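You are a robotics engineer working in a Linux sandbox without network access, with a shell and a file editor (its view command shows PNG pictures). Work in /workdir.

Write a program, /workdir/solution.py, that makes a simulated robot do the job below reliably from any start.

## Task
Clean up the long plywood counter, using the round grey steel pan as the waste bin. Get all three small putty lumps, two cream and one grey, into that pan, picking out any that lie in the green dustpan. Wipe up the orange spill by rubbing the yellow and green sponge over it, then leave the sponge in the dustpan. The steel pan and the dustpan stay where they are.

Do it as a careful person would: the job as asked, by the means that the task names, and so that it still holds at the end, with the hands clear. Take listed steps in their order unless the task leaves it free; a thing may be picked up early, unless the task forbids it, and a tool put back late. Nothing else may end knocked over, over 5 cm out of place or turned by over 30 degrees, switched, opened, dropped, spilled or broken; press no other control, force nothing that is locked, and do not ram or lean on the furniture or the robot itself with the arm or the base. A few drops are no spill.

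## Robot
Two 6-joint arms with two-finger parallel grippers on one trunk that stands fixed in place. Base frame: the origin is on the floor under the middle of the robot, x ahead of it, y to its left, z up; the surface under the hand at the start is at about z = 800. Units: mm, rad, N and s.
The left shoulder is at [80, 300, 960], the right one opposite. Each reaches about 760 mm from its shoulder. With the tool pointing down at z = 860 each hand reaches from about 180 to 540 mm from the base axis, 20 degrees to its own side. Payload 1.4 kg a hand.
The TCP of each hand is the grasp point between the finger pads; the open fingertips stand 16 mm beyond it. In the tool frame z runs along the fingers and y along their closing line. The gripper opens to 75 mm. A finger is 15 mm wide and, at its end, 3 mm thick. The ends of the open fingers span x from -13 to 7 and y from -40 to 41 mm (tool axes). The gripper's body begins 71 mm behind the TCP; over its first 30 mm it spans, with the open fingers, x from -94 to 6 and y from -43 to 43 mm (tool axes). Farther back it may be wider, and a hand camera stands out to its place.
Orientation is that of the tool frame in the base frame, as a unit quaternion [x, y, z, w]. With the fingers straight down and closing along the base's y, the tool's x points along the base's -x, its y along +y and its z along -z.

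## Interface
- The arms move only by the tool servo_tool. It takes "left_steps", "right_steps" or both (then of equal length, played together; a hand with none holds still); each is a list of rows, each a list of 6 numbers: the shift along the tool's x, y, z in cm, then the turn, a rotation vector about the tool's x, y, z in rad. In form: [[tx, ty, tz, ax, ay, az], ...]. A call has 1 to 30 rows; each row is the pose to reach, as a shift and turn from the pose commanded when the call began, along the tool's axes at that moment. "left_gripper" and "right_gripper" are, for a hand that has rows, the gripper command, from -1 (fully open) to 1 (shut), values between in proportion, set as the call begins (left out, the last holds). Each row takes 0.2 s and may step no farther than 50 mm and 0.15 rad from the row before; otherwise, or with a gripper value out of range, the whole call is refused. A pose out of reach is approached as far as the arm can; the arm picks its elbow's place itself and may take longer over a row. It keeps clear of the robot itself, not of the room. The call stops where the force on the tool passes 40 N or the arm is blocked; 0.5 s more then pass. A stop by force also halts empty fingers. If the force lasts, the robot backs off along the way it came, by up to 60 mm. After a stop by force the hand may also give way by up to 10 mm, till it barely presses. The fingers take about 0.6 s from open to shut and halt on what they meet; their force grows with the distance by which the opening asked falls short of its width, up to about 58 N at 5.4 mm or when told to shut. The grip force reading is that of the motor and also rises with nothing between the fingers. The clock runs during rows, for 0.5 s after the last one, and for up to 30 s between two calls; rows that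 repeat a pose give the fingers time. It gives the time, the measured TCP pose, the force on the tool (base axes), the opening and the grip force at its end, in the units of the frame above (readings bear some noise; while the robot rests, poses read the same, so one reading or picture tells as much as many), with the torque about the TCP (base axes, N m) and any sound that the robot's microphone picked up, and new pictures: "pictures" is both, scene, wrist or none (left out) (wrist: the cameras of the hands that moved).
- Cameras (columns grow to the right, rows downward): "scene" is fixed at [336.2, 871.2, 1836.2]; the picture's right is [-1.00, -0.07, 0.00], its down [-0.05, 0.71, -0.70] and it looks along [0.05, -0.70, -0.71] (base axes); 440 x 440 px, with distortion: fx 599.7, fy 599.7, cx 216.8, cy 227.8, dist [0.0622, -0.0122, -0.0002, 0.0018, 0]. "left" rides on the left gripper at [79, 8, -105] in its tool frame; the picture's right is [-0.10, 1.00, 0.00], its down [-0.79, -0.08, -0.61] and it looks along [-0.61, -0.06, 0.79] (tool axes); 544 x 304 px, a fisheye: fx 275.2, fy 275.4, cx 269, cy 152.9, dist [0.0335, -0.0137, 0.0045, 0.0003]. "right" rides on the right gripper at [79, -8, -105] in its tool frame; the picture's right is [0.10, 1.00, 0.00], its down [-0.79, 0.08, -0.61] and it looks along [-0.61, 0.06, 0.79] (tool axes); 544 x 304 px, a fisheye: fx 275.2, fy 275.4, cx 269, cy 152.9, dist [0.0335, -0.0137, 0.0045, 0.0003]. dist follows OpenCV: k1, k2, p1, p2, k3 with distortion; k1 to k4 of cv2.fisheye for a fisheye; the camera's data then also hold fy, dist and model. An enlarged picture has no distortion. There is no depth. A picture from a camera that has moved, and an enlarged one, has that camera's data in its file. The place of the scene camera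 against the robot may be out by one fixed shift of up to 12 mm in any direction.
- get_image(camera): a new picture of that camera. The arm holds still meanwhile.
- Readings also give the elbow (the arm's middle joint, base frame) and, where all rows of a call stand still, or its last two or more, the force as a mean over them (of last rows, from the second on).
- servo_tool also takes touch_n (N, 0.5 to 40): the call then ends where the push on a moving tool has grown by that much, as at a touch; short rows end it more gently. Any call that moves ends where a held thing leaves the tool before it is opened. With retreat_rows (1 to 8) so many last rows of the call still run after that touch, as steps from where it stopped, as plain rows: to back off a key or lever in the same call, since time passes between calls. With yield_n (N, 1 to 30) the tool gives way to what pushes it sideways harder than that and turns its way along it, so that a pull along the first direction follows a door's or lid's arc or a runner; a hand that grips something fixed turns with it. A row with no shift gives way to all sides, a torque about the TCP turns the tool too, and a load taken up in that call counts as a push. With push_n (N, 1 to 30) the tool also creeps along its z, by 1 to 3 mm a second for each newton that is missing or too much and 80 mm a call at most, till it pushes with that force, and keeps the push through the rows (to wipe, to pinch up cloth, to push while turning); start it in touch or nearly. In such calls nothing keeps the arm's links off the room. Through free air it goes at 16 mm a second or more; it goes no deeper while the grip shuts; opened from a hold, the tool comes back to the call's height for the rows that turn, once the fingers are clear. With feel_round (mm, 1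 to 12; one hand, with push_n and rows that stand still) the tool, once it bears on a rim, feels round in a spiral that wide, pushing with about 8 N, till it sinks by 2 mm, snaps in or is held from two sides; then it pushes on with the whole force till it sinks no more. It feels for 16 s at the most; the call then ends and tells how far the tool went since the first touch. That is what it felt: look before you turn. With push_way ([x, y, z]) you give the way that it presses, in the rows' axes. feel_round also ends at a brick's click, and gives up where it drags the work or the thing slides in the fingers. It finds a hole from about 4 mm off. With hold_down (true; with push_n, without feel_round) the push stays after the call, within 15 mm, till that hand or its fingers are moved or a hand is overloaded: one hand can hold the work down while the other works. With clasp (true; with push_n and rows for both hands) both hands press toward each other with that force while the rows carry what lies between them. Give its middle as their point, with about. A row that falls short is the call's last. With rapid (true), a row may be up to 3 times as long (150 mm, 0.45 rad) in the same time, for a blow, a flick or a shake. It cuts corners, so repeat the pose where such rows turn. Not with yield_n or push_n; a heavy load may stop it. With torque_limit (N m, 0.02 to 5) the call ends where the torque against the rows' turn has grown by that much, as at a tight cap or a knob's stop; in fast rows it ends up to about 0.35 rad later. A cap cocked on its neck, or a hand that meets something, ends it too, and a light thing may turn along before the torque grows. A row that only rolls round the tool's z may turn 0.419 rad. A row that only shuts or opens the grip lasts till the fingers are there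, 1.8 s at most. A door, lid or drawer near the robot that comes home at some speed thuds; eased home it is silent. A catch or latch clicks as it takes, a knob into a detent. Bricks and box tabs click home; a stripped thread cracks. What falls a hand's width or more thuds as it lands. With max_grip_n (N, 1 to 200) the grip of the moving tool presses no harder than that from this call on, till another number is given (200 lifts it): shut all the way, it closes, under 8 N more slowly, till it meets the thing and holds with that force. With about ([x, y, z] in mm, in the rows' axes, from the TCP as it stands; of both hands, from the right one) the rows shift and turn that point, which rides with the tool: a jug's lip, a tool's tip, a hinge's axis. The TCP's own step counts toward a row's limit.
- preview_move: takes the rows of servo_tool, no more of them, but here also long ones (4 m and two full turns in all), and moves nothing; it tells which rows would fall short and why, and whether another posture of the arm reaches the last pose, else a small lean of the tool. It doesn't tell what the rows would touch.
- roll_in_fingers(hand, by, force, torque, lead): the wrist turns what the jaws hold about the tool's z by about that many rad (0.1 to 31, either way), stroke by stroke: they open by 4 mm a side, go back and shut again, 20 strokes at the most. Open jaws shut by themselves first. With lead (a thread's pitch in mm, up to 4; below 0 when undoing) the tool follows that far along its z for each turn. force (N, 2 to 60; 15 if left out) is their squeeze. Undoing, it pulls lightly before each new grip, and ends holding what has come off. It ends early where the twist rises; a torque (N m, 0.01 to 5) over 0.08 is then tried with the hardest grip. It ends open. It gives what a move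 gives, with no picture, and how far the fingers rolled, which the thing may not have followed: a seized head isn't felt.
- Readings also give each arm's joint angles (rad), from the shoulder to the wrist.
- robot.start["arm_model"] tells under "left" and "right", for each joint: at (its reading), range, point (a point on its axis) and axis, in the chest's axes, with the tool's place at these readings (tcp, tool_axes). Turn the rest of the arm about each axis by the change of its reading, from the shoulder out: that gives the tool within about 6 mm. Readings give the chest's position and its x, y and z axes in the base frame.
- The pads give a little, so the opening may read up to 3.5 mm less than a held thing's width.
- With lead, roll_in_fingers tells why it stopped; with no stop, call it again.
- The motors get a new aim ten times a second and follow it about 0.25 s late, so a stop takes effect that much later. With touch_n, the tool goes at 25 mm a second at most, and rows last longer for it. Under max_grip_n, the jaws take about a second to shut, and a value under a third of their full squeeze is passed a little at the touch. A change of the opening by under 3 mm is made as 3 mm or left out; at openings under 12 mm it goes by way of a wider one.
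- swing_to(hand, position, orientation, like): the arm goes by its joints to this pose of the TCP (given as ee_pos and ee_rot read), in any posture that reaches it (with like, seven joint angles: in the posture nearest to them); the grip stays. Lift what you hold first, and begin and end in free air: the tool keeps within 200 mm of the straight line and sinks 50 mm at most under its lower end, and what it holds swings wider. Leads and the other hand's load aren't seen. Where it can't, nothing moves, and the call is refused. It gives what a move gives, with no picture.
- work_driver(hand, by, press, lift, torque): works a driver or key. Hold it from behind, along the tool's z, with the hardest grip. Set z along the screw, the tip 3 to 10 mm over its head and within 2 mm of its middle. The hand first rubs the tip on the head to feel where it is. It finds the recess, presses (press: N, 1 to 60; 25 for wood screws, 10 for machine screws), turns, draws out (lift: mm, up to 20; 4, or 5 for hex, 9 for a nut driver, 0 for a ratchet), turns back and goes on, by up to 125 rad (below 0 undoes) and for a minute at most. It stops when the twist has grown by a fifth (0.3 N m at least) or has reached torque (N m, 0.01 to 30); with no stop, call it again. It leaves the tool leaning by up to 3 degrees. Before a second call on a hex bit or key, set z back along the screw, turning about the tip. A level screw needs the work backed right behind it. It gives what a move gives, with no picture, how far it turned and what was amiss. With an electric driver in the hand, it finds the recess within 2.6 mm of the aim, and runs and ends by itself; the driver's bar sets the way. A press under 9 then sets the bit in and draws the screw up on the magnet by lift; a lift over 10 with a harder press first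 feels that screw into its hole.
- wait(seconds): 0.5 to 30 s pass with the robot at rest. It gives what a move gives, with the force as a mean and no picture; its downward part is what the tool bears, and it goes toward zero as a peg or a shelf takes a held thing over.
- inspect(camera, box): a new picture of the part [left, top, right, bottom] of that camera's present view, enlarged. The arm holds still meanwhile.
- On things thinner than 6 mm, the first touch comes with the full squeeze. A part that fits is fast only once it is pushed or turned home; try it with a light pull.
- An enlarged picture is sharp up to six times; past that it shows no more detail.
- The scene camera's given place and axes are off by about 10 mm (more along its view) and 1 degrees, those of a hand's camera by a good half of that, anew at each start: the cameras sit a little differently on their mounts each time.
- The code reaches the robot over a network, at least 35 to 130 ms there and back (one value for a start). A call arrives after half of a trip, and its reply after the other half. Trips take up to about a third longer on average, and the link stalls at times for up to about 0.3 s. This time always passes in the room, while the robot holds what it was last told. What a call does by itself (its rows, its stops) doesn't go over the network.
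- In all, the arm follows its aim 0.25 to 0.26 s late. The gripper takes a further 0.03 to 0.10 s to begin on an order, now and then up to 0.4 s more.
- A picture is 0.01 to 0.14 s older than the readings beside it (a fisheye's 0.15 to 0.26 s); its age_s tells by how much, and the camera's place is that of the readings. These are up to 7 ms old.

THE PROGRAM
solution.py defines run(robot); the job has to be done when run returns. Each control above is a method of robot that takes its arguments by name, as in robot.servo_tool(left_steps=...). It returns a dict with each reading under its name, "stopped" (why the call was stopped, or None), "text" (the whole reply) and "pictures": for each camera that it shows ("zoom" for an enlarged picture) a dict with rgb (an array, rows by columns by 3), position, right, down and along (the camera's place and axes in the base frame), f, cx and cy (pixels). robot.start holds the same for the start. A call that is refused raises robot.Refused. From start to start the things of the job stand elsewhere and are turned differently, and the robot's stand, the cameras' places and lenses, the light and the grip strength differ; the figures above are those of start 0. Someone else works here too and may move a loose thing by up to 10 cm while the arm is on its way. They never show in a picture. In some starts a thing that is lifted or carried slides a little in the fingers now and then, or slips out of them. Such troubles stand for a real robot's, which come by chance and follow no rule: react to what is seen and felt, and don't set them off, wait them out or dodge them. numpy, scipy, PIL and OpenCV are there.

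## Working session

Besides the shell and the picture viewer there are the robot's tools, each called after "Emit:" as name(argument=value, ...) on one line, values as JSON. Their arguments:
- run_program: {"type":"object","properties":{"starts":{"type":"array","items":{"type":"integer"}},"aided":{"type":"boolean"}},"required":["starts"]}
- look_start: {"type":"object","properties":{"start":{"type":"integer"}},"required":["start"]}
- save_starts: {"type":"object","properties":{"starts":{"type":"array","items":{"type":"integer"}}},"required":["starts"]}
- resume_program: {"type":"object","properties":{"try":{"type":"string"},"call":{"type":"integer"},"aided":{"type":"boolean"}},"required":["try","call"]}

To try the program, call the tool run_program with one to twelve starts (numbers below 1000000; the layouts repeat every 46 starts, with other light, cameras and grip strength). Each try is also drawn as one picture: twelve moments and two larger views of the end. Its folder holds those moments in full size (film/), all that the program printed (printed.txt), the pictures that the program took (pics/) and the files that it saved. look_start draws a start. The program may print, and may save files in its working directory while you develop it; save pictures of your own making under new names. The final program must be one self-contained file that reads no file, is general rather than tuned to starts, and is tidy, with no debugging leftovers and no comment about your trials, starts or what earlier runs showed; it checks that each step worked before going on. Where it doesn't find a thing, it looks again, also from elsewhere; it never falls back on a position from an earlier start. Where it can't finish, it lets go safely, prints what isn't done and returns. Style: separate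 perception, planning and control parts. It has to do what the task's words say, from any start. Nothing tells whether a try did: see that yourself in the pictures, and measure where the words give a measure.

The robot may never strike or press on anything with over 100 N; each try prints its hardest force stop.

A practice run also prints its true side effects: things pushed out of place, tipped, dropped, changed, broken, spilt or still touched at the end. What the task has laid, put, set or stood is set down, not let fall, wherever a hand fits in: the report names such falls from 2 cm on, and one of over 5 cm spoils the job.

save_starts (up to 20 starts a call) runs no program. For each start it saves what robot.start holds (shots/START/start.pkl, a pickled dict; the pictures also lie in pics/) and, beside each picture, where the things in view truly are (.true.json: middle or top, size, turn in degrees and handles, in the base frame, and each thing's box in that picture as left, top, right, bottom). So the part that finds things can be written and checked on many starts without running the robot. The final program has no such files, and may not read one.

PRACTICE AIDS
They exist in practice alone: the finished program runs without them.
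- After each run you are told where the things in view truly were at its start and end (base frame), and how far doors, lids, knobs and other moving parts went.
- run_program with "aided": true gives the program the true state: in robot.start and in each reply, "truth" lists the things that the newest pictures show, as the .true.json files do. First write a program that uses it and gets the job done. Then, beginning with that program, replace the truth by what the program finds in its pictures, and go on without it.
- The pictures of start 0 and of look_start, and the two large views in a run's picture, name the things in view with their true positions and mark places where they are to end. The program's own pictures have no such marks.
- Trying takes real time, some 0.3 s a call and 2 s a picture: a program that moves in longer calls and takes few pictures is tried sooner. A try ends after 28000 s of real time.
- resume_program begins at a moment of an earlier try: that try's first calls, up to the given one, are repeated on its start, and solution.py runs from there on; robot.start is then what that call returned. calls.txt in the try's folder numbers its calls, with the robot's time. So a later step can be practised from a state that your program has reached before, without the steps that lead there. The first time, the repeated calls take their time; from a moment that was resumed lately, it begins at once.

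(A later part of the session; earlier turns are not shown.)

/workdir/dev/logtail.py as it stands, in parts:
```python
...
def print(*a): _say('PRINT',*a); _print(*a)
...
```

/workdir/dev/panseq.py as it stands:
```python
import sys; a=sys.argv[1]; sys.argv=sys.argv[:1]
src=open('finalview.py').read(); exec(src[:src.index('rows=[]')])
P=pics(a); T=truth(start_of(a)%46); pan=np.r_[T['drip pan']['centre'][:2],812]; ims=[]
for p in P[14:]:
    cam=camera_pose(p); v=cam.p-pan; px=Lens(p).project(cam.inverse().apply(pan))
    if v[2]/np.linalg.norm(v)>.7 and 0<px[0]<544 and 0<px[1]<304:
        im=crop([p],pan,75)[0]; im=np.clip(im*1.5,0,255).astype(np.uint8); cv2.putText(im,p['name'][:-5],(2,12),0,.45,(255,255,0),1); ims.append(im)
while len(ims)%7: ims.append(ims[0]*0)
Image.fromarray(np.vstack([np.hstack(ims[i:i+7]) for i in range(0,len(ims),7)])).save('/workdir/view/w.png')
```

View /workdir/view/w.png

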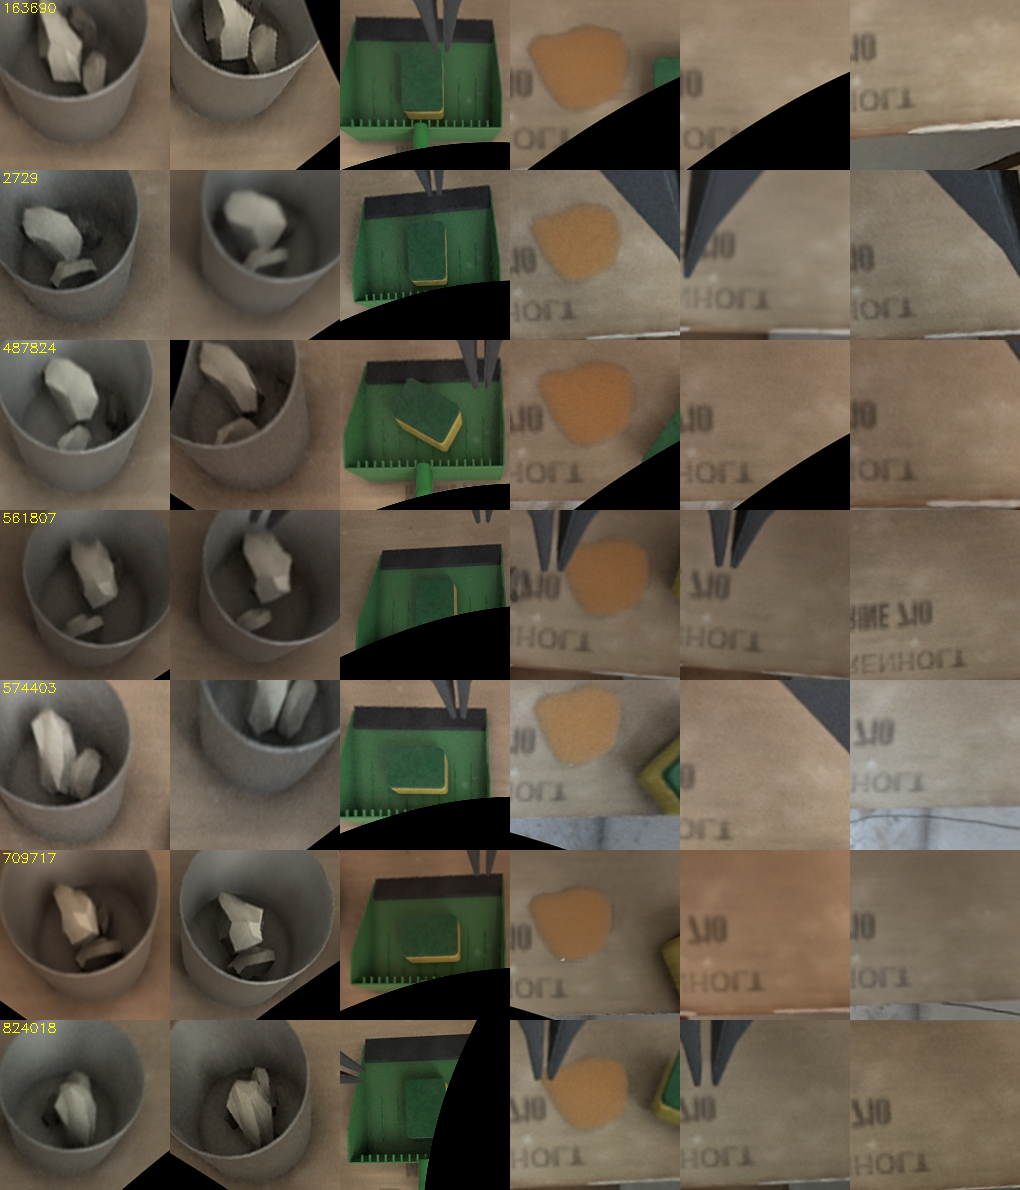

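```bash
cd /workdir/dev; python3 panseq.py ../runs/042_start2729 2>&1 | tail -3
```

```text
(no output)
```

View /workdir/view/w.png

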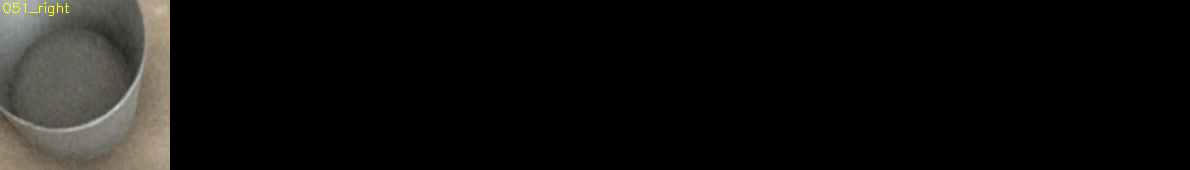

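```bash
cd /workdir/dev; cat panseq.py; cat seq2.py; ls ../runs/042_start2729/pics | grep png | tr '\n' ' '
```

```text
import sys; a=sys.argv[1]; sys.argv=sys.argv[:1]
src=open('finalview.py').read(); exec(src[:src.index('rows=[]')])
P=pics(a); T=truth(start_of(a)%46); pan=np.r_[T['drip pan']['centre'][:2],812]; ims=[]
for p in P[14:]:
    cam=camera_pose(p); v=cam.p-pan; px=Lens(p).project(cam.inverse().apply(pan))
    if v[2]/np.linalg.norm(v)>.7 and 0<px[0]<544 and 0<px[1]<304:
        im=crop([p],pan,75)[0]; im=np.clip(im*1.5,0,255).astype(np.uint8); cv2.putText(im,p['name'][:-5],(2,12),0,.45,(255,255,0),1); ims.append(im)
while len(ims)%7: ims.append(ims[0]*0)
Image.fromarray(np.vstack([np.hstack(ims[i:i+7]) for i in range(0,len(ims),7)])).save('/workdir/view/w.png')
import sys; a=sys.argv[1]; idx=list(map(int,sys.argv[2:])); sys.argv=sys.argv[:1]
src=open('finalview.py').read(); exec(src[:src.index('rows=[]')])
ims=[]; P=pics(a)
for i in idx:
    p=P[i]; im=cv2.resize(p['rgb'],None,fx=.75,fy=.75,interpolation=cv2.INTER_AREA); cam=camera_pose(p)
    cv2.putText(im,f"{p['name'][:-5]} {cam.apply(np.array([0,0,131.])).round()}",(2,12),0,.45,(255,255,0),1); ims.append(im)
while len(ims)%3: ims.append(ims[0]*0)
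Image.fromarray(np.vstack([np.hstack(ims[i:i+3]) for i in range(0,len(ims),3)])).save('/workdir/view/w.png')
000_left.png 000_right.png 000_scene.png 003_left.png 007_right.png 010_left.png 014_left.png 018_left.png 022_left.png 026_left.png 030_left.png 035_right.png 039_right.png 043_right.png 047_right.png 051_right.png 055_right.png 061_right.png 065_right.png 077_right.png 080_right.png 098_left.png 105_left.png 115_left.png 118_left.png 136_right.png 140_right.png 153_right.png 156_right.png 173_left.png 176_left.png 179_left.png 183_left.png 186_left.png 189_left.png 194_right.png 197_right.png 200_right.png 204_right.png 207_right.png 210_right.png 215_right.png 219_right.png 222_right.png 235_right.png 250_right.png 253_right.png 256_right.png 259_right.png 279_right.png 296_right.png 301_left.png 304_left.png 307_left.png 311_left.png 314_left.png 317_left.png 321_right.png 324_right.png 328_right.png 331_right.png 334_right.png 337_right.png 
```

```bash
cd /workdir/dev; sed -i 's/>\.7 and/>.5 and/; s/crop(\[p\],pan,75)/crop([p],pan,85)/' panseq.py; python3 panseq.py ../runs/042_start2729 2>&1 | tail -3
```

```text
(no output)
```

View /workdir/view/w.png

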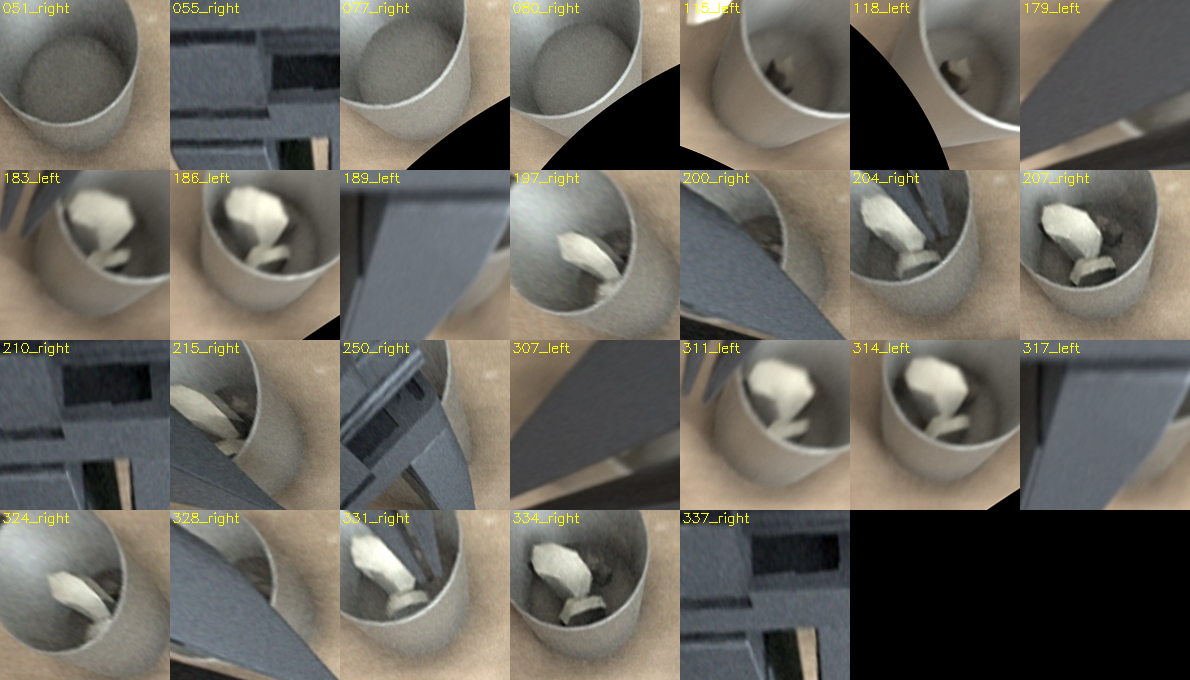

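Emit:
run_program(starts=[214456,446480,458865,752858,615684,974472,843229])

```text
start 214456: the program ran to its end; ended at 570 s after 287 calls; force stops 0; side effects: none; picture: runs/043_start214456/film.png
truly, at the start (base frame, mm): putty lump middle [500.0, -270.0, 818.0], turned -90.0 degrees; drip pan middle [566.0, 49.0, 825.0], turned -7.0 degrees; putty lump middle [466.0, 177.0, 810.0], turned 161.0 degrees; putty lump middle [450.0, 283.0, 807.0], turned 166.0 degrees; sponge middle [431.0, -79.0, 816.0]; dustpan middle [462.0, -270.0, 832.0], turned 0.0 degrees; disc sander switch middle [426.0, 530.0, 871.0], slid to -0.0 (shut 0.0, open 12.0); disc sander middle [423.0, 536.0, 856.0], turned -58.0 degrees; masonry bit middle [720.0, 199.0, 805.0], turned -82.0 degrees
truly, at the end (base frame, mm): putty lump middle [565.0, 74.0, 818.0], turned 178.0 degrees; drip pan middle [567.0, 49.0, 825.0], turned -7.0 degrees; putty lump middle [598.0, 41.0, 814.0], turned 167.0 degrees; putty lump middle [552.0, 39.0, 811.0], turned 173.0 degrees; sponge middle [499.0, -269.0, 820.0]; dustpan middle [462.0, -270.0, 832.0], turned 0.0 degrees; disc sander switch middle [426.0, 530.0, 871.0], slid to -0.0 (shut 0.0, open 12.0); disc sander middle [423.0, 536.0, 856.0], turned -58.0 degrees
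truly, parts that move: disc sander switch slides from 0 (shut) to 12 (open) mm: -0 at the start, -0 to -0 on the way, -0 at the end
Done.

start 446480: the program ran to its end; ended at 555 s after 290 calls; force stops 0; side effects: none; picture: runs/043_start446480/film.png
truly, at the start (base frame, mm): putty lump middle [500.0, -270.0, 818.0], turned -90.0 degrees; drip pan middle [566.0, 49.0, 825.0], turned -7.0 degrees; putty lump middle [466.0, 177.0, 810.0], turned 161.0 degrees; putty lump middle [450.0, 283.0, 807.0], turned 166.0 degrees; sponge middle [431.0, -79.0, 816.0]; dustpan middle [462.0, -270.0, 832.0], turned 0.0 degrees; disc sander switch middle [426.0, 530.0, 871.0], slid to -0.0 (shut 0.0, open 12.0); disc sander middle [423.0, 536.0, 856.0], turned -58.0 degrees; masonry bit middle [720.0, 199.0, 805.0], turned -82.0 degrees
truly, at the end (base frame, mm): putty lump middle [555.0, 28.0, 823.0], turned 20.0 degrees; drip pan middle [566.0, 49.0, 825.0], turned -7.0 degrees; putty lump middle [597.0, 40.0, 814.0], turned 174.0 degrees; putty lump middle [562.0, 58.0, 811.0], turned 157.0 degrees; sponge middle [496.0, -268.0, 820.0]; dustpan middle [462.0, -270.0, 832.0], turned 0.0 degrees; disc sander switch middle [426.0, 530.0, 871.0], slid to -0.0 (shut 0.0, open 12.0); disc sander middle [423.0, 536.0, 856.0], turned -58.0 degrees
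truly, parts that move: disc sander switch slides from 0 (shut) to 12 (open) mm: -0 at the start, -0 to -0 on the way, -0 at the end
Done.

start 458865: the program ran to its end; ended at 598 s after 305 calls; force stops 0; side effects: none; picture: runs/043_start458865/film.png
truly, at the start (base frame, mm): putty lump middle [500.0, -320.0, 818.0], turned -90.0 degrees; drip pan middle [611.0, -33.0, 825.0], turned 5.0 degrees; putty lump middle [505.0, 128.0, 810.0], turned -86.0 degrees; putty lump middle [359.0, 132.0, 807.0], turned -163.0 degrees; sponge middle [464.0, -126.0, 816.0]; dustpan middle [462.0, -320.0, 832.0], turned 0.0 degrees; disc sander switch middle [426.0, 480.0, 871.0], slid to -0.0 (shut 0.0, open 12.0); disc sander middle [423.0, 486.0, 856.0], turned -58.0 degrees; masonry bit middle [720.0, 149.0, 805.0], turned -82.0 degrees; socket box plug middle [180.0, -767.0, 1220.0], turned -180.0 degrees
truly, at the end (base frame, mm): putty lump middle [605.0, -28.0, 818.0], turned 16.0 degrees; drip pan middle [612.0, -33.0, 825.0], turned 5.0 degrees; putty lump middle [651.0, -11.0, 814.0], turned -63.0 degrees; putty lump middle [597.0, -69.0, 811.0], turned 153.0 degrees; sponge middle [497.0, -319.0, 820.0]; dustpan middle [462.0, -320.0, 832.0], turned 0.0 degrees; disc sander switch middle [426.0, 480.0, 871.0], slid to -0.0 (shut 0.0, open 12.0); disc sander middle [423.0, 486.0, 856.0], turned -58.0 degrees; chalk line reel middle [373.0, 745.0, 813.0], turned -80.0 degrees
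truly, parts that move: disc sander switch slides from 0 (shut) to 12 (open) mm: -0 at the start, -0 to -0 on the way, -0 at the end
Done.

start 752858: the program ran to its end; ended at 537 s after 277 calls; force stops 0; side effects: none; picture: runs/043_start752858/film.png
truly, at the start (base frame, mm): putty lump middle [550.0, -320.0, 818.0], turned -90.0 degrees; drip pan middle [657.0, -62.0, 825.0], turned -108.0 degrees; putty lump middle [646.0, 191.0, 810.0], turned -15.0 degrees; putty lump middle [420.0, 278.0, 807.0], turned -171.0 degrees; sponge middle [426.0, -119.0, 816.0]; dustpan middle [512.0, -320.0, 832.0], turned 0.0 degrees; disc sander switch middle [476.0, 480.0, 871.0], slid to -0.0 (shut 0.0, open 12.0); disc sander middle [473.0, 486.0, 856.0], turned -58.0 degrees; masonry bit middle [770.0, 149.0, 805.0], turned -82.0 degrees
truly, at the end (base frame, mm): putty lump middle [677.0, -61.0, 832.0], turned -141.0 degrees; drip pan middle [657.0, -62.0, 825.0], turned -108.0 degrees; putty lump middle [649.0, -64.0, 814.0], turned -56.0 degrees; sponge middle [547.0, -317.0, 820.0]; dustpan middle [512.0, -320.0, 832.0], turned 0.0 degrees; disc sander switch middle [476.0, 480.0, 871.0], slid to -0.0 (shut 0.0, open 12.0); disc sander middle [473.0, 486.0, 856.0], turned -58.0 degrees; chalk line reel middle [423.0, 745.0, 813.0], turned -80.0 degrees
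truly, parts that move: disc sander switch slides from 0 (shut) to 12 (open) mm: -0 at the start, -0 to -0 on the way, -0 at the end
Done.

start 615684: the program ran to its end; ended at 594 s after 292 calls; force stops 0; side effects: none; picture: runs/043_start615684/film.png
truly, at the start (base frame, mm): putty lump middle [451.0, -269.0, 818.0], turned -91.0 degrees; drip pan middle [584.0, 27.0, 825.0], turned -100.0 degrees; putty lump middle [492.0, 184.0, 810.0], turned -84.0 degrees; putty lump middle [378.0, 247.0, 807.0], turned 91.0 degrees; sponge middle [341.0, -61.0, 816.0]; dustpan middle [413.0, -268.0, 832.0], turned -1.0 degrees; disc sander switch middle [376.0, 530.0, 871.0], slid to -0.0 (shut 0.0, open 12.0); disc sander middle [373.0, 536.0, 856.0], turned -58.0 degrees; masonry bit middle [670.0, 199.0, 805.0], turned -82.0 degrees
truly, at the end (base frame, mm): putty lump middle [596.0, 42.0, 818.0], turned 50.0 degrees; drip pan middle [584.0, 27.0, 825.0], turned -100.0 degrees; putty lump middle [600.0, 8.0, 814.0], turned 44.0 degrees; putty lump middle [557.0, 9.0, 811.0], turned 171.0 degrees; sponge middle [452.0, -271.0, 820.0]; dustpan middle [413.0, -268.0, 832.0], turned -1.0 degrees; disc sander switch middle [376.0, 530.0, 871.0], slid to -0.0 (shut 0.0, open 12.0); disc sander middle [373.0, 536.0, 856.0], turned -58.0 degrees; socket box plug middle [130.0, -717.0, 1220.0], turned -180.0 degrees
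truly, parts that move: disc sander switch slides from 0 (shut) to 12 (open) mm: -0 at the start, -0 to -0 on the way, -0 at the end
Done.

start 974472: the program ran to its end; ended at 581 s after 294 calls; force stops 0; side effects: none; picture: runs/043_start974472/film.png
truly, at the start (base frame, mm): putty lump middle [451.0, -269.0, 818.0], turned -91.0 degrees; drip pan middle [550.0, -38.0, 825.0], turned 10.0 degrees; putty lump middle [518.0, 176.0, 810.0], turned 68.0 degrees; putty lump middle [367.0, 215.0, 807.0], turned 143.0 degrees; sponge middle [380.0, -66.0, 816.0]; dustpan middle [413.0, -268.0, 832.0], turned -1.0 degrees; disc sander switch middle [376.0, 530.0, 871.0], slid to -0.0 (shut 0.0, open 12.0); disc sander middle [373.0, 536.0, 856.0], turned -58.0 degrees; masonry bit middle [670.0, 199.0, 805.0], turned -82.0 degrees
truly, at the end (base frame, mm): putty lump middle [538.0, -31.0, 824.0], turned 21.0 degrees; drip pan middle [550.0, -38.0, 825.0], turned 10.0 degrees; putty lump middle [553.0, -61.0, 814.0], turned 138.0 degrees; putty lump middle [574.0, -41.0, 811.0], turned 122.0 degrees; sponge middle [452.0, -268.0, 820.0]; dustpan middle [413.0, -268.0, 832.0], turned -1.0 degrees; disc sander switch middle [376.0, 530.0, 871.0], slid to -0.0 (shut 0.0, open 12.0); disc sander middle [373.0, 536.0, 856.0], turned -58.0 degrees; socket box plug middle [130.0, -717.0, 1220.0], turned -180.0 degrees
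truly, parts that move: disc sander switch slides from 0 (shut) to 12 (open) mm: -0 at the start, -0 to -0 on the way, -0 at the end
Done.

start 843229: the program ran to its end; ended at 583 s after 292 calls; force stops 0; side effects: none; picture: runs/043_start843229/film.png
truly, at the start (base frame, mm): putty lump middle [500.0, -320.0, 818.0], turned -90.0 degrees; drip pan middle [592.0, -34.0, 825.0], turned -44.0 degrees; putty lump middle [437.0, 159.0, 810.0], turned 83.0 degrees; putty lump middle [341.0, 97.0, 807.0], turned -44.0 degrees; sponge middle [416.0, -110.0, 816.0]; dustpan middle [462.0, -320.0, 832.0], turned 0.0 degrees; disc sander switch middle [426.0, 480.0, 871.0], slid to -0.0 (shut 0.0, open 12.0); disc sander middle [423.0, 486.0, 856.0], turned -58.0 degrees; masonry bit middle [720.0, 149.0, 805.0], turned -82.0 degrees
truly, at the end (base frame, mm): putty lump middle [571.0, -43.0, 825.0], turned 23.0 degrees; drip pan middle [592.0, -34.0, 825.0], turned -44.0 degrees; putty lump middle [624.0, -52.0, 814.0], turned 101.0 degrees; putty lump middle [594.0, -30.0, 811.0], turned 35.0 degrees; sponge middle [501.0, -318.0, 820.0]; dustpan middle [462.0, -320.0, 832.0], turned 0.0 degrees; disc sander switch middle [426.0, 480.0, 871.0], slid to -0.0 (shut 0.0, open 12.0); disc sander middle [423.0, 486.0, 856.0], turned -58.0 degrees; chalk line reel middle [373.0, 745.0, 813.0], turned -80.0 degrees
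truly, parts that move: disc sander switch slides from 0 (shut) to 12 (open) mm: -0 at the start, -0 to -0 on the way, -0 at the end
Done.
```

```bash
cd /workdir/dev; md5sum ../solution.py ../runs/043_start752858/solution.py; python3 finalview.py ../runs/043_* 2>&1 | tail; cp ../view/w.png ../view/w_final43.png; python3 panseq.py ../runs/043_start752858 2>&1 | tail -3; cp ../view/w.png ../view/w_pan752858.png
```

```text
63a150177e5b8282398c30391a2e240c  ../solution.py
63a150177e5b8282398c30391a2e240c  ../runs/043_start752858/solution.py
```

View /workdir/view/w_final43.png

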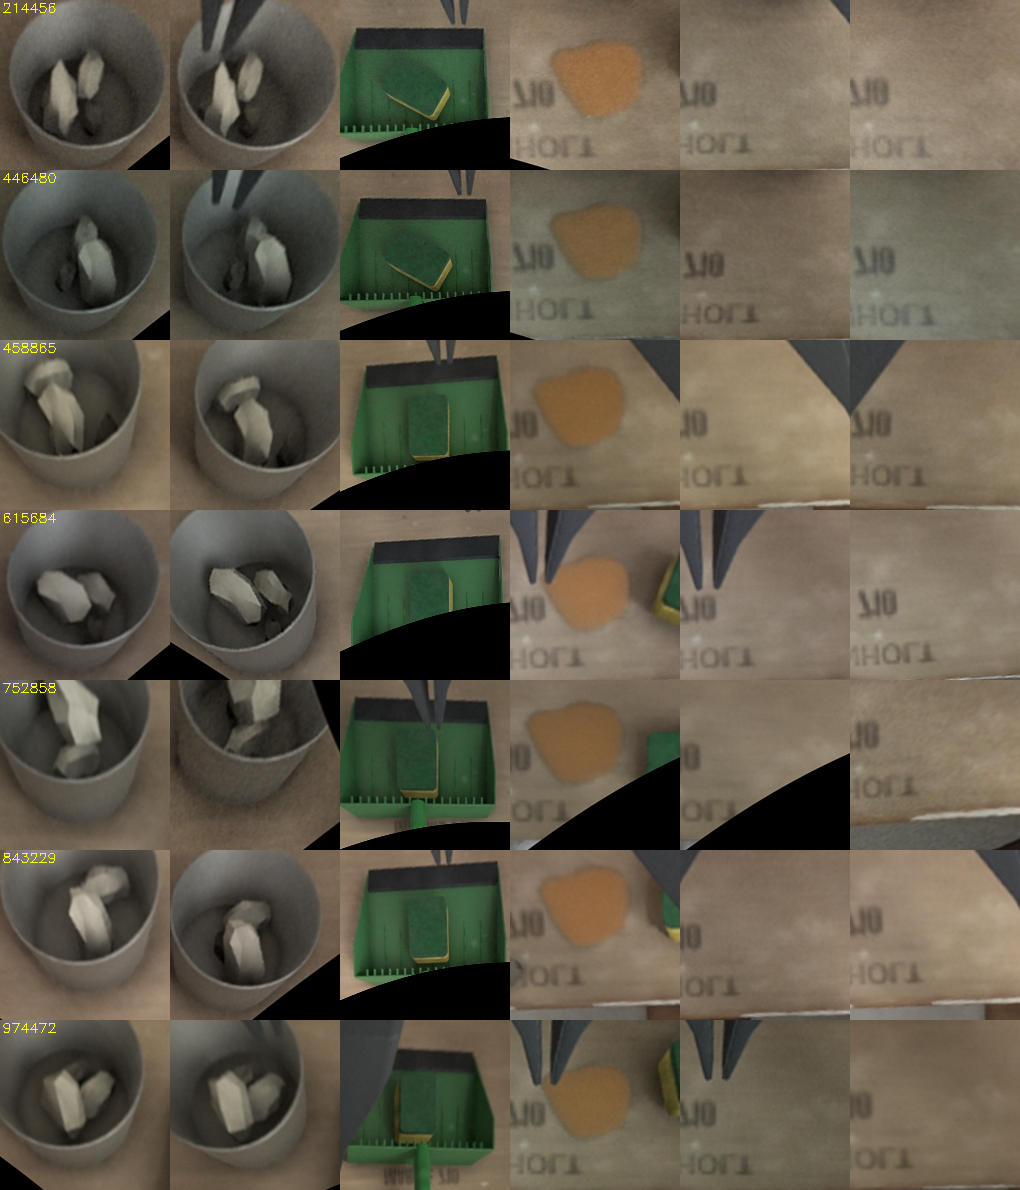

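View /workdir/view/w_pan752858.png

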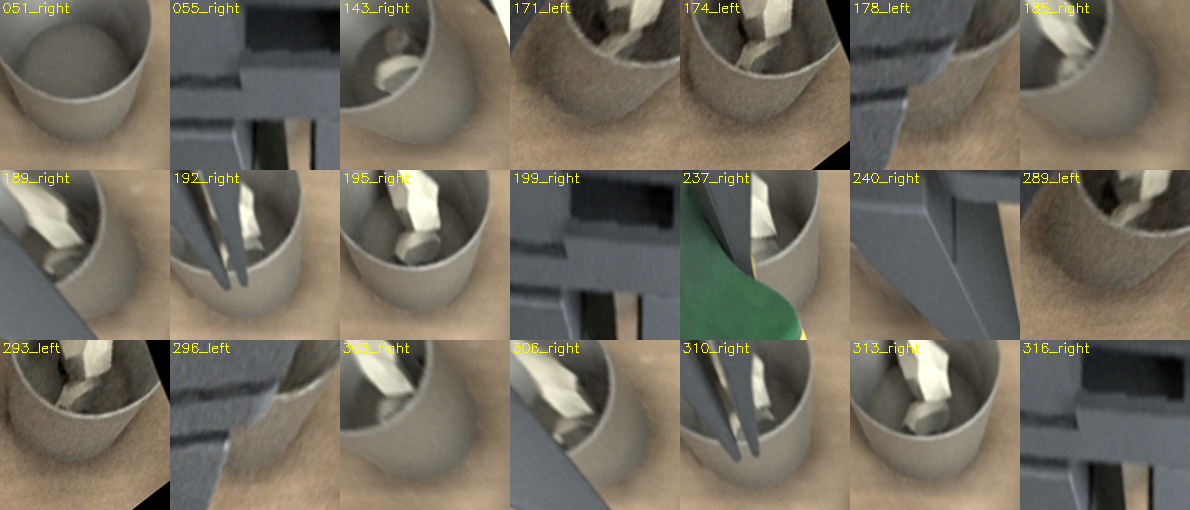

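```bash
python3 -c "
import random
print(sorted({s%46 for s in [561807,824018,2729,163690,574403,709717,487824,214456,446480,458865,752858,615684,974472,843229]}))
print([random.randrange(100,21000)*46+l for l in (5,12,0,39,36,19,42)])
print([random.randrange(100,21000)*46+l for l in (13,34,43,32,41,25,2)])"
```

```text
[1, 3, 4, 8, 9, 15, 20, 22, 29, 40]
[455313, 733206, 141082, 581525, 39688, 321467, 122540]
[91829, 56982, 91721, 140976, 653563, 458461, 428630]
```

Emit:
run_program(starts=[455313,733206,141082,581525,39688,321467,122540])

```text
start 455313: the program ran to its end; ended at 573 s after 299 calls; force stops 0; side effects: putty lump was let fall 2 cm into its place; picture: runs/044_start455313/film.png
truly, at the start (base frame, mm): putty lump middle [550.0, -220.0, 818.0], turned -90.0 degrees; drip pan middle [631.0, 45.0, 825.0], turned -19.0 degrees; putty lump middle [608.0, 277.0, 810.0], turned -139.0 degrees; putty lump middle [491.0, 385.0, 807.0], turned -123.0 degrees; sponge middle [406.0, 2.0, 816.0]; dustpan middle [512.0, -220.0, 832.0], turned 0.0 degrees; disc sander switch middle [476.0, 580.0, 871.0], slid to -0.0 (shut 0.0, open 12.0); disc sander middle [473.0, 586.0, 856.0], turned -58.0 degrees; masonry bit middle [770.0, 249.0, 805.0], turned -82.0 degrees
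truly, at the end (base frame, mm): putty lump middle [649.0, 58.0, 822.0], turned 11.0 degrees; drip pan middle [631.0, 45.0, 825.0], turned -19.0 degrees; putty lump middle [644.0, 19.0, 814.0], turned -172.0 degrees; putty lump middle [620.0, 39.0, 813.0], turned 159.0 degrees; sponge middle [570.0, -218.0, 820.0]; dustpan middle [512.0, -220.0, 832.0], turned 0.0 degrees; disc sander switch middle [476.0, 580.0, 871.0], slid to -0.0 (shut 0.0, open 12.0); disc sander middle [473.0, 586.0, 856.0], turned -58.0 degrees
truly, parts that move: disc sander switch slides from 0 (shut) to 12 (open) mm: -0 at the start, -0 to -0 on the way, -0 at the end
Done.

start 733206: the program ran to its end; ended at 648 s after 329 calls; force stops 0; side effects: none; picture: runs/044_start733206/film.png
truly, at the start (base frame, mm): putty lump middle [550.0, -270.0, 818.0], turned -90.0 degrees; drip pan middle [628.0, 8.0, 825.0], turned -114.0 degrees; putty lump middle [547.0, 177.0, 810.0], turned 80.0 degrees; putty lump middle [499.0, 333.0, 807.0], turned 79.0 degrees; sponge middle [396.0, -78.0, 816.0]; dustpan middle [512.0, -270.0, 832.0], turned 0.0 degrees; disc sander switch middle [476.0, 530.0, 871.0], slid to -0.0 (shut 0.0, open 12.0); disc sander middle [473.0, 536.0, 856.0], turned -58.0 degrees; masonry bit middle [770.0, 199.0, 805.0], turned -82.0 degrees
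truly, at the end (base frame, mm): putty lump middle [628.0, 4.0, 818.0], turned 20.0 degrees; drip pan middle [628.0, 8.0, 825.0], turned -114.0 degrees; putty lump middle [654.0, 38.0, 814.0], turned -23.0 degrees; putty lump middle [673.0, 1.0, 811.0], turned -104.0 degrees; sponge middle [567.0, -275.0, 820.0]; dustpan middle [515.0, -270.0, 832.0], turned 0.0 degrees; disc sander switch middle [476.0, 530.0, 871.0], slid to -0.0 (shut 0.0, open 12.0); disc sander middle [473.0, 536.0, 856.0], turned -58.0 degrees
truly, parts that move: disc sander switch slides from 0 (shut) to 12 (open) mm: -0 at the start, -0 to -0 on the way, -0 at the end
Done.

start 141082: the program ran to its end; ended at 576 s after 292 calls; force stops 0; side effects: none; picture: runs/044_start141082/film.png
truly, at the start (base frame, mm): putty lump middle [550.0, -270.0, 818.0], turned -90.0 degrees; drip pan middle [617.0, 20.0, 825.0], turned 158.0 degrees; putty lump middle [484.0, 295.0, 810.0], turned 60.0 degrees; putty lump middle [394.0, 182.0, 807.0], turned -145.0 degrees; sponge middle [397.0, -42.0, 816.0]; dustpan middle [512.0, -270.0, 832.0], turned 0.0 degrees; disc sander switch middle [476.0, 530.0, 871.0], slid to -0.0 (shut 0.0, open 12.0); disc sander middle [473.0, 536.0, 856.0], turned -58.0 degrees; masonry bit middle [770.0, 199.0, 805.0], turned -82.0 degrees
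truly, at the end (base frame, mm): putty lump middle [633.0, 16.0, 818.0], turned 55.0 degrees; drip pan middle [618.0, 21.0, 825.0], turned 158.0 degrees; putty lump middle [592.0, 12.0, 814.0], turned -63.0 degrees; putty lump middle [654.0, -6.0, 811.0], turned -163.0 degrees; sponge middle [569.0, -265.0, 820.0]; dustpan middle [517.0, -269.0, 832.0], turned 0.0 degrees; disc sander switch middle [476.0, 530.0, 871.0], slid to -0.0 (shut 0.0, open 12.0); disc sander middle [473.0, 536.0, 856.0], turned -58.0 degrees; socket box plug middle [230.0, -717.0, 1220.0], turned -180.0 degrees
truly, parts that move: disc sander switch slides from 0 (shut) to 12 (open) mm: -0 at the start, -0 to -0 on the way, -0 at the end
Done.

start 581525: the program ran to its end; ended at 561 s after 293 calls; force stops 0; side effects: none; picture: runs/044_start581525/film.png
truly, at the start (base frame, mm): putty lump middle [550.0, -270.0, 818.0], turned -90.0 degrees; drip pan middle [645.0, 25.0, 825.0], turned -130.0 degrees; putty lump middle [549.0, 301.0, 810.0], turned -122.0 degrees; putty lump middle [394.0, 202.0, 807.0], turned -112.0 degrees; sponge middle [473.0, -49.0, 816.0]; dustpan middle [512.0, -270.0, 832.0], turned 0.0 degrees; disc sander switch middle [476.0, 530.0, 871.0], slid to -0.0 (shut 0.0, open 12.0); disc sander middle [473.0, 536.0, 856.0], turned -58.0 degrees; masonry bit middle [770.0, 199.0, 805.0], turned -82.0 degrees
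truly, at the end (base frame, mm): putty lump middle [650.0, 7.0, 818.0], turned -141.0 degrees; drip pan middle [645.0, 25.0, 825.0], turned -130.0 degrees; putty lump middle [608.0, 23.0, 814.0], turned 104.0 degrees; putty lump middle [654.0, 41.0, 811.0], turned 8.0 degrees; sponge middle [562.0, -261.0, 820.0]; dustpan middle [512.0, -270.0, 832.0], turned 0.0 degrees; disc sander switch middle [476.0, 530.0, 871.0], slid to -0.0 (shut 0.0, open 12.0); disc sander middle [473.0, 536.0, 856.0], turned -58.0 degrees
truly, parts that move: disc sander switch slides from 0 (shut) to 12 (open) mm: -0 at the start, -0 to -0 on the way, -0 at the end
Done.

start 39688: the program ran to its end; ended at 611 s after 299 calls; force stops 0; side effects: putty lump was let fall 3 cm into its place; picture: runs/044_start39688/film.png
truly, at the start (base frame, mm): putty lump middle [550.0, -270.0, 818.0], turned -90.0 degrees; drip pan middle [690.0, -4.0, 825.0], turned 1.0 degrees; putty lump middle [562.0, 295.0, 810.0], turned 80.0 degrees; putty lump middle [445.0, 164.0, 807.0], turned -1.0 degrees; sponge middle [471.0, -78.0, 816.0]; dustpan middle [512.0, -270.0, 832.0], turned 0.0 degrees; disc sander switch middle [476.0, 530.0, 871.0], slid to -0.0 (shut 0.0, open 12.0); disc sander middle [473.0, 536.0, 856.0], turned -58.0 degrees; masonry bit middle [770.0, 199.0, 805.0], turned -82.0 degrees
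truly, at the end (base frame, mm): putty lump middle [712.0, 3.0, 826.0], turned 17.0 degrees; drip pan middle [691.0, -4.0, 825.0], turned 1.0 degrees; putty lump middle [681.0, 6.0, 814.0], turned 117.0 degrees; sponge middle [547.0, -271.0, 820.0]; dustpan middle [512.0, -270.0, 832.0], turned 0.0 degrees; disc sander switch middle [476.0, 530.0, 871.0], slid to -0.0 (shut 0.0, open 12.0); disc sander middle [473.0, 536.0, 856.0], turned -58.0 degrees
truly, parts that move: disc sander switch slides from 0 (shut) to 12 (open) mm: -0 at the start, -0 to -0 on the way, -0 at the end
Done.

start 321467: the program ran to its end; ended at 558 s after 288 calls; force stops 0; side effects: putty lump was let fall 2 cm into its place; picture: runs/044_start321467/film.png
truly, at the start (base frame, mm): putty lump middle [450.0, -220.0, 818.0], turned -90.0 degrees; drip pan middle [530.0, 135.0, 825.0], turned -149.0 degrees; putty lump middle [335.0, 223.0, 810.0], turned 91.0 degrees; putty lump middle [423.0, 367.0, 807.0], turned -106.0 degrees; sponge middle [370.0, -49.0, 816.0]; dustpan middle [412.0, -220.0, 832.0], turned 0.0 degrees; disc sander middle [373.0, 586.0, 856.0], turned -58.0 degrees; masonry bit middle [670.0, 249.0, 805.0], turned -82.0 degrees
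truly, at the end (base frame, mm): putty lump middle [543.0, 149.0, 820.0], turned -5.0 degrees; drip pan middle [531.0, 136.0, 825.0], turned -149.0 degrees; putty lump middle [559.0, 118.0, 814.0], turned 143.0 degrees; putty lump middle [499.0, 139.0, 811.0], turned -49.0 degrees; sponge middle [465.0, -222.0, 820.0]; dustpan middle [412.0, -220.0, 832.0], turned 0.0 degrees; disc sander switch middle [376.0, 580.0, 871.0], slid to -0.0 (shut 0.0, open 12.0); disc sander middle [373.0, 586.0, 856.0], turned -58.0 degrees
truly, parts that move: disc sander switch slides from 0 (shut) to 12 (open) mm: -0 at the start, -0 to -0 on the way, -0 at the end
Done.

start 122540: the program ran to its end; ended at 586 s after 287 calls; force stops 0; side effects: none; picture: runs/044_start122540/film.png
truly, at the start (base frame, mm): putty lump middle [550.0, -320.0, 818.0], turned -90.0 degrees; drip pan middle [657.0, -50.0, 825.0], turned 46.0 degrees; putty lump middle [408.0, 140.0, 810.0], turned -162.0 degrees; putty lump middle [516.0, 180.0, 807.0], turned 173.0 degrees; sponge middle [404.0, -122.0, 816.0]; dustpan middle [512.0, -320.0, 832.0], turned 0.0 degrees; disc sander switch middle [476.0, 480.0, 871.0], slid to -0.0 (shut 0.0, open 12.0); disc sander middle [473.0, 486.0, 856.0], turned -58.0 degrees; socket box plug middle [230.0, -767.0, 1220.0], turned -180.0 degrees; masonry bit middle [770.0, 149.0, 805.0], turned -82.0 degrees
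truly, at the end (base frame, mm): putty lump middle [666.0, -51.0, 818.0], turned -163.0 degrees; drip pan middle [657.0, -50.0, 825.0], turned 46.0 degrees; putty lump middle [660.0, -18.0, 814.0], turned -153.0 degrees; putty lump middle [682.0, -83.0, 811.0], turned -111.0 degrees; sponge middle [549.0, -326.0, 820.0]; dustpan middle [512.0, -320.0, 832.0], turned 0.0 degrees; disc sander switch middle [476.0, 480.0, 871.0], slid to -0.0 (shut 0.0, open 12.0); disc sander middle [473.0, 486.0, 856.0], turned -58.0 degrees; chalk line reel middle [423.0, 745.0, 813.0], turned -80.0 degrees; socket box plug middle [230.0, -767.0, 1220.0], turned -180.0 degrees
truly, parts that move: disc sander switch slides from 0 (shut) to 12 (open) mm: -0 at the start, -0 to -0 on the way, -0 at the end
Done.
```

```bash
cd /workdir/dev; python3 finalview.py ../runs/044_* 2>&1 | tail; cp ../view/w.png ../view/w_final44.png; python3 panseq.py ../runs/044_start39688 2>&1 | tail -3; cp ../view/w.png ../view/w_pan39688.png
```

```text
(no output)
```

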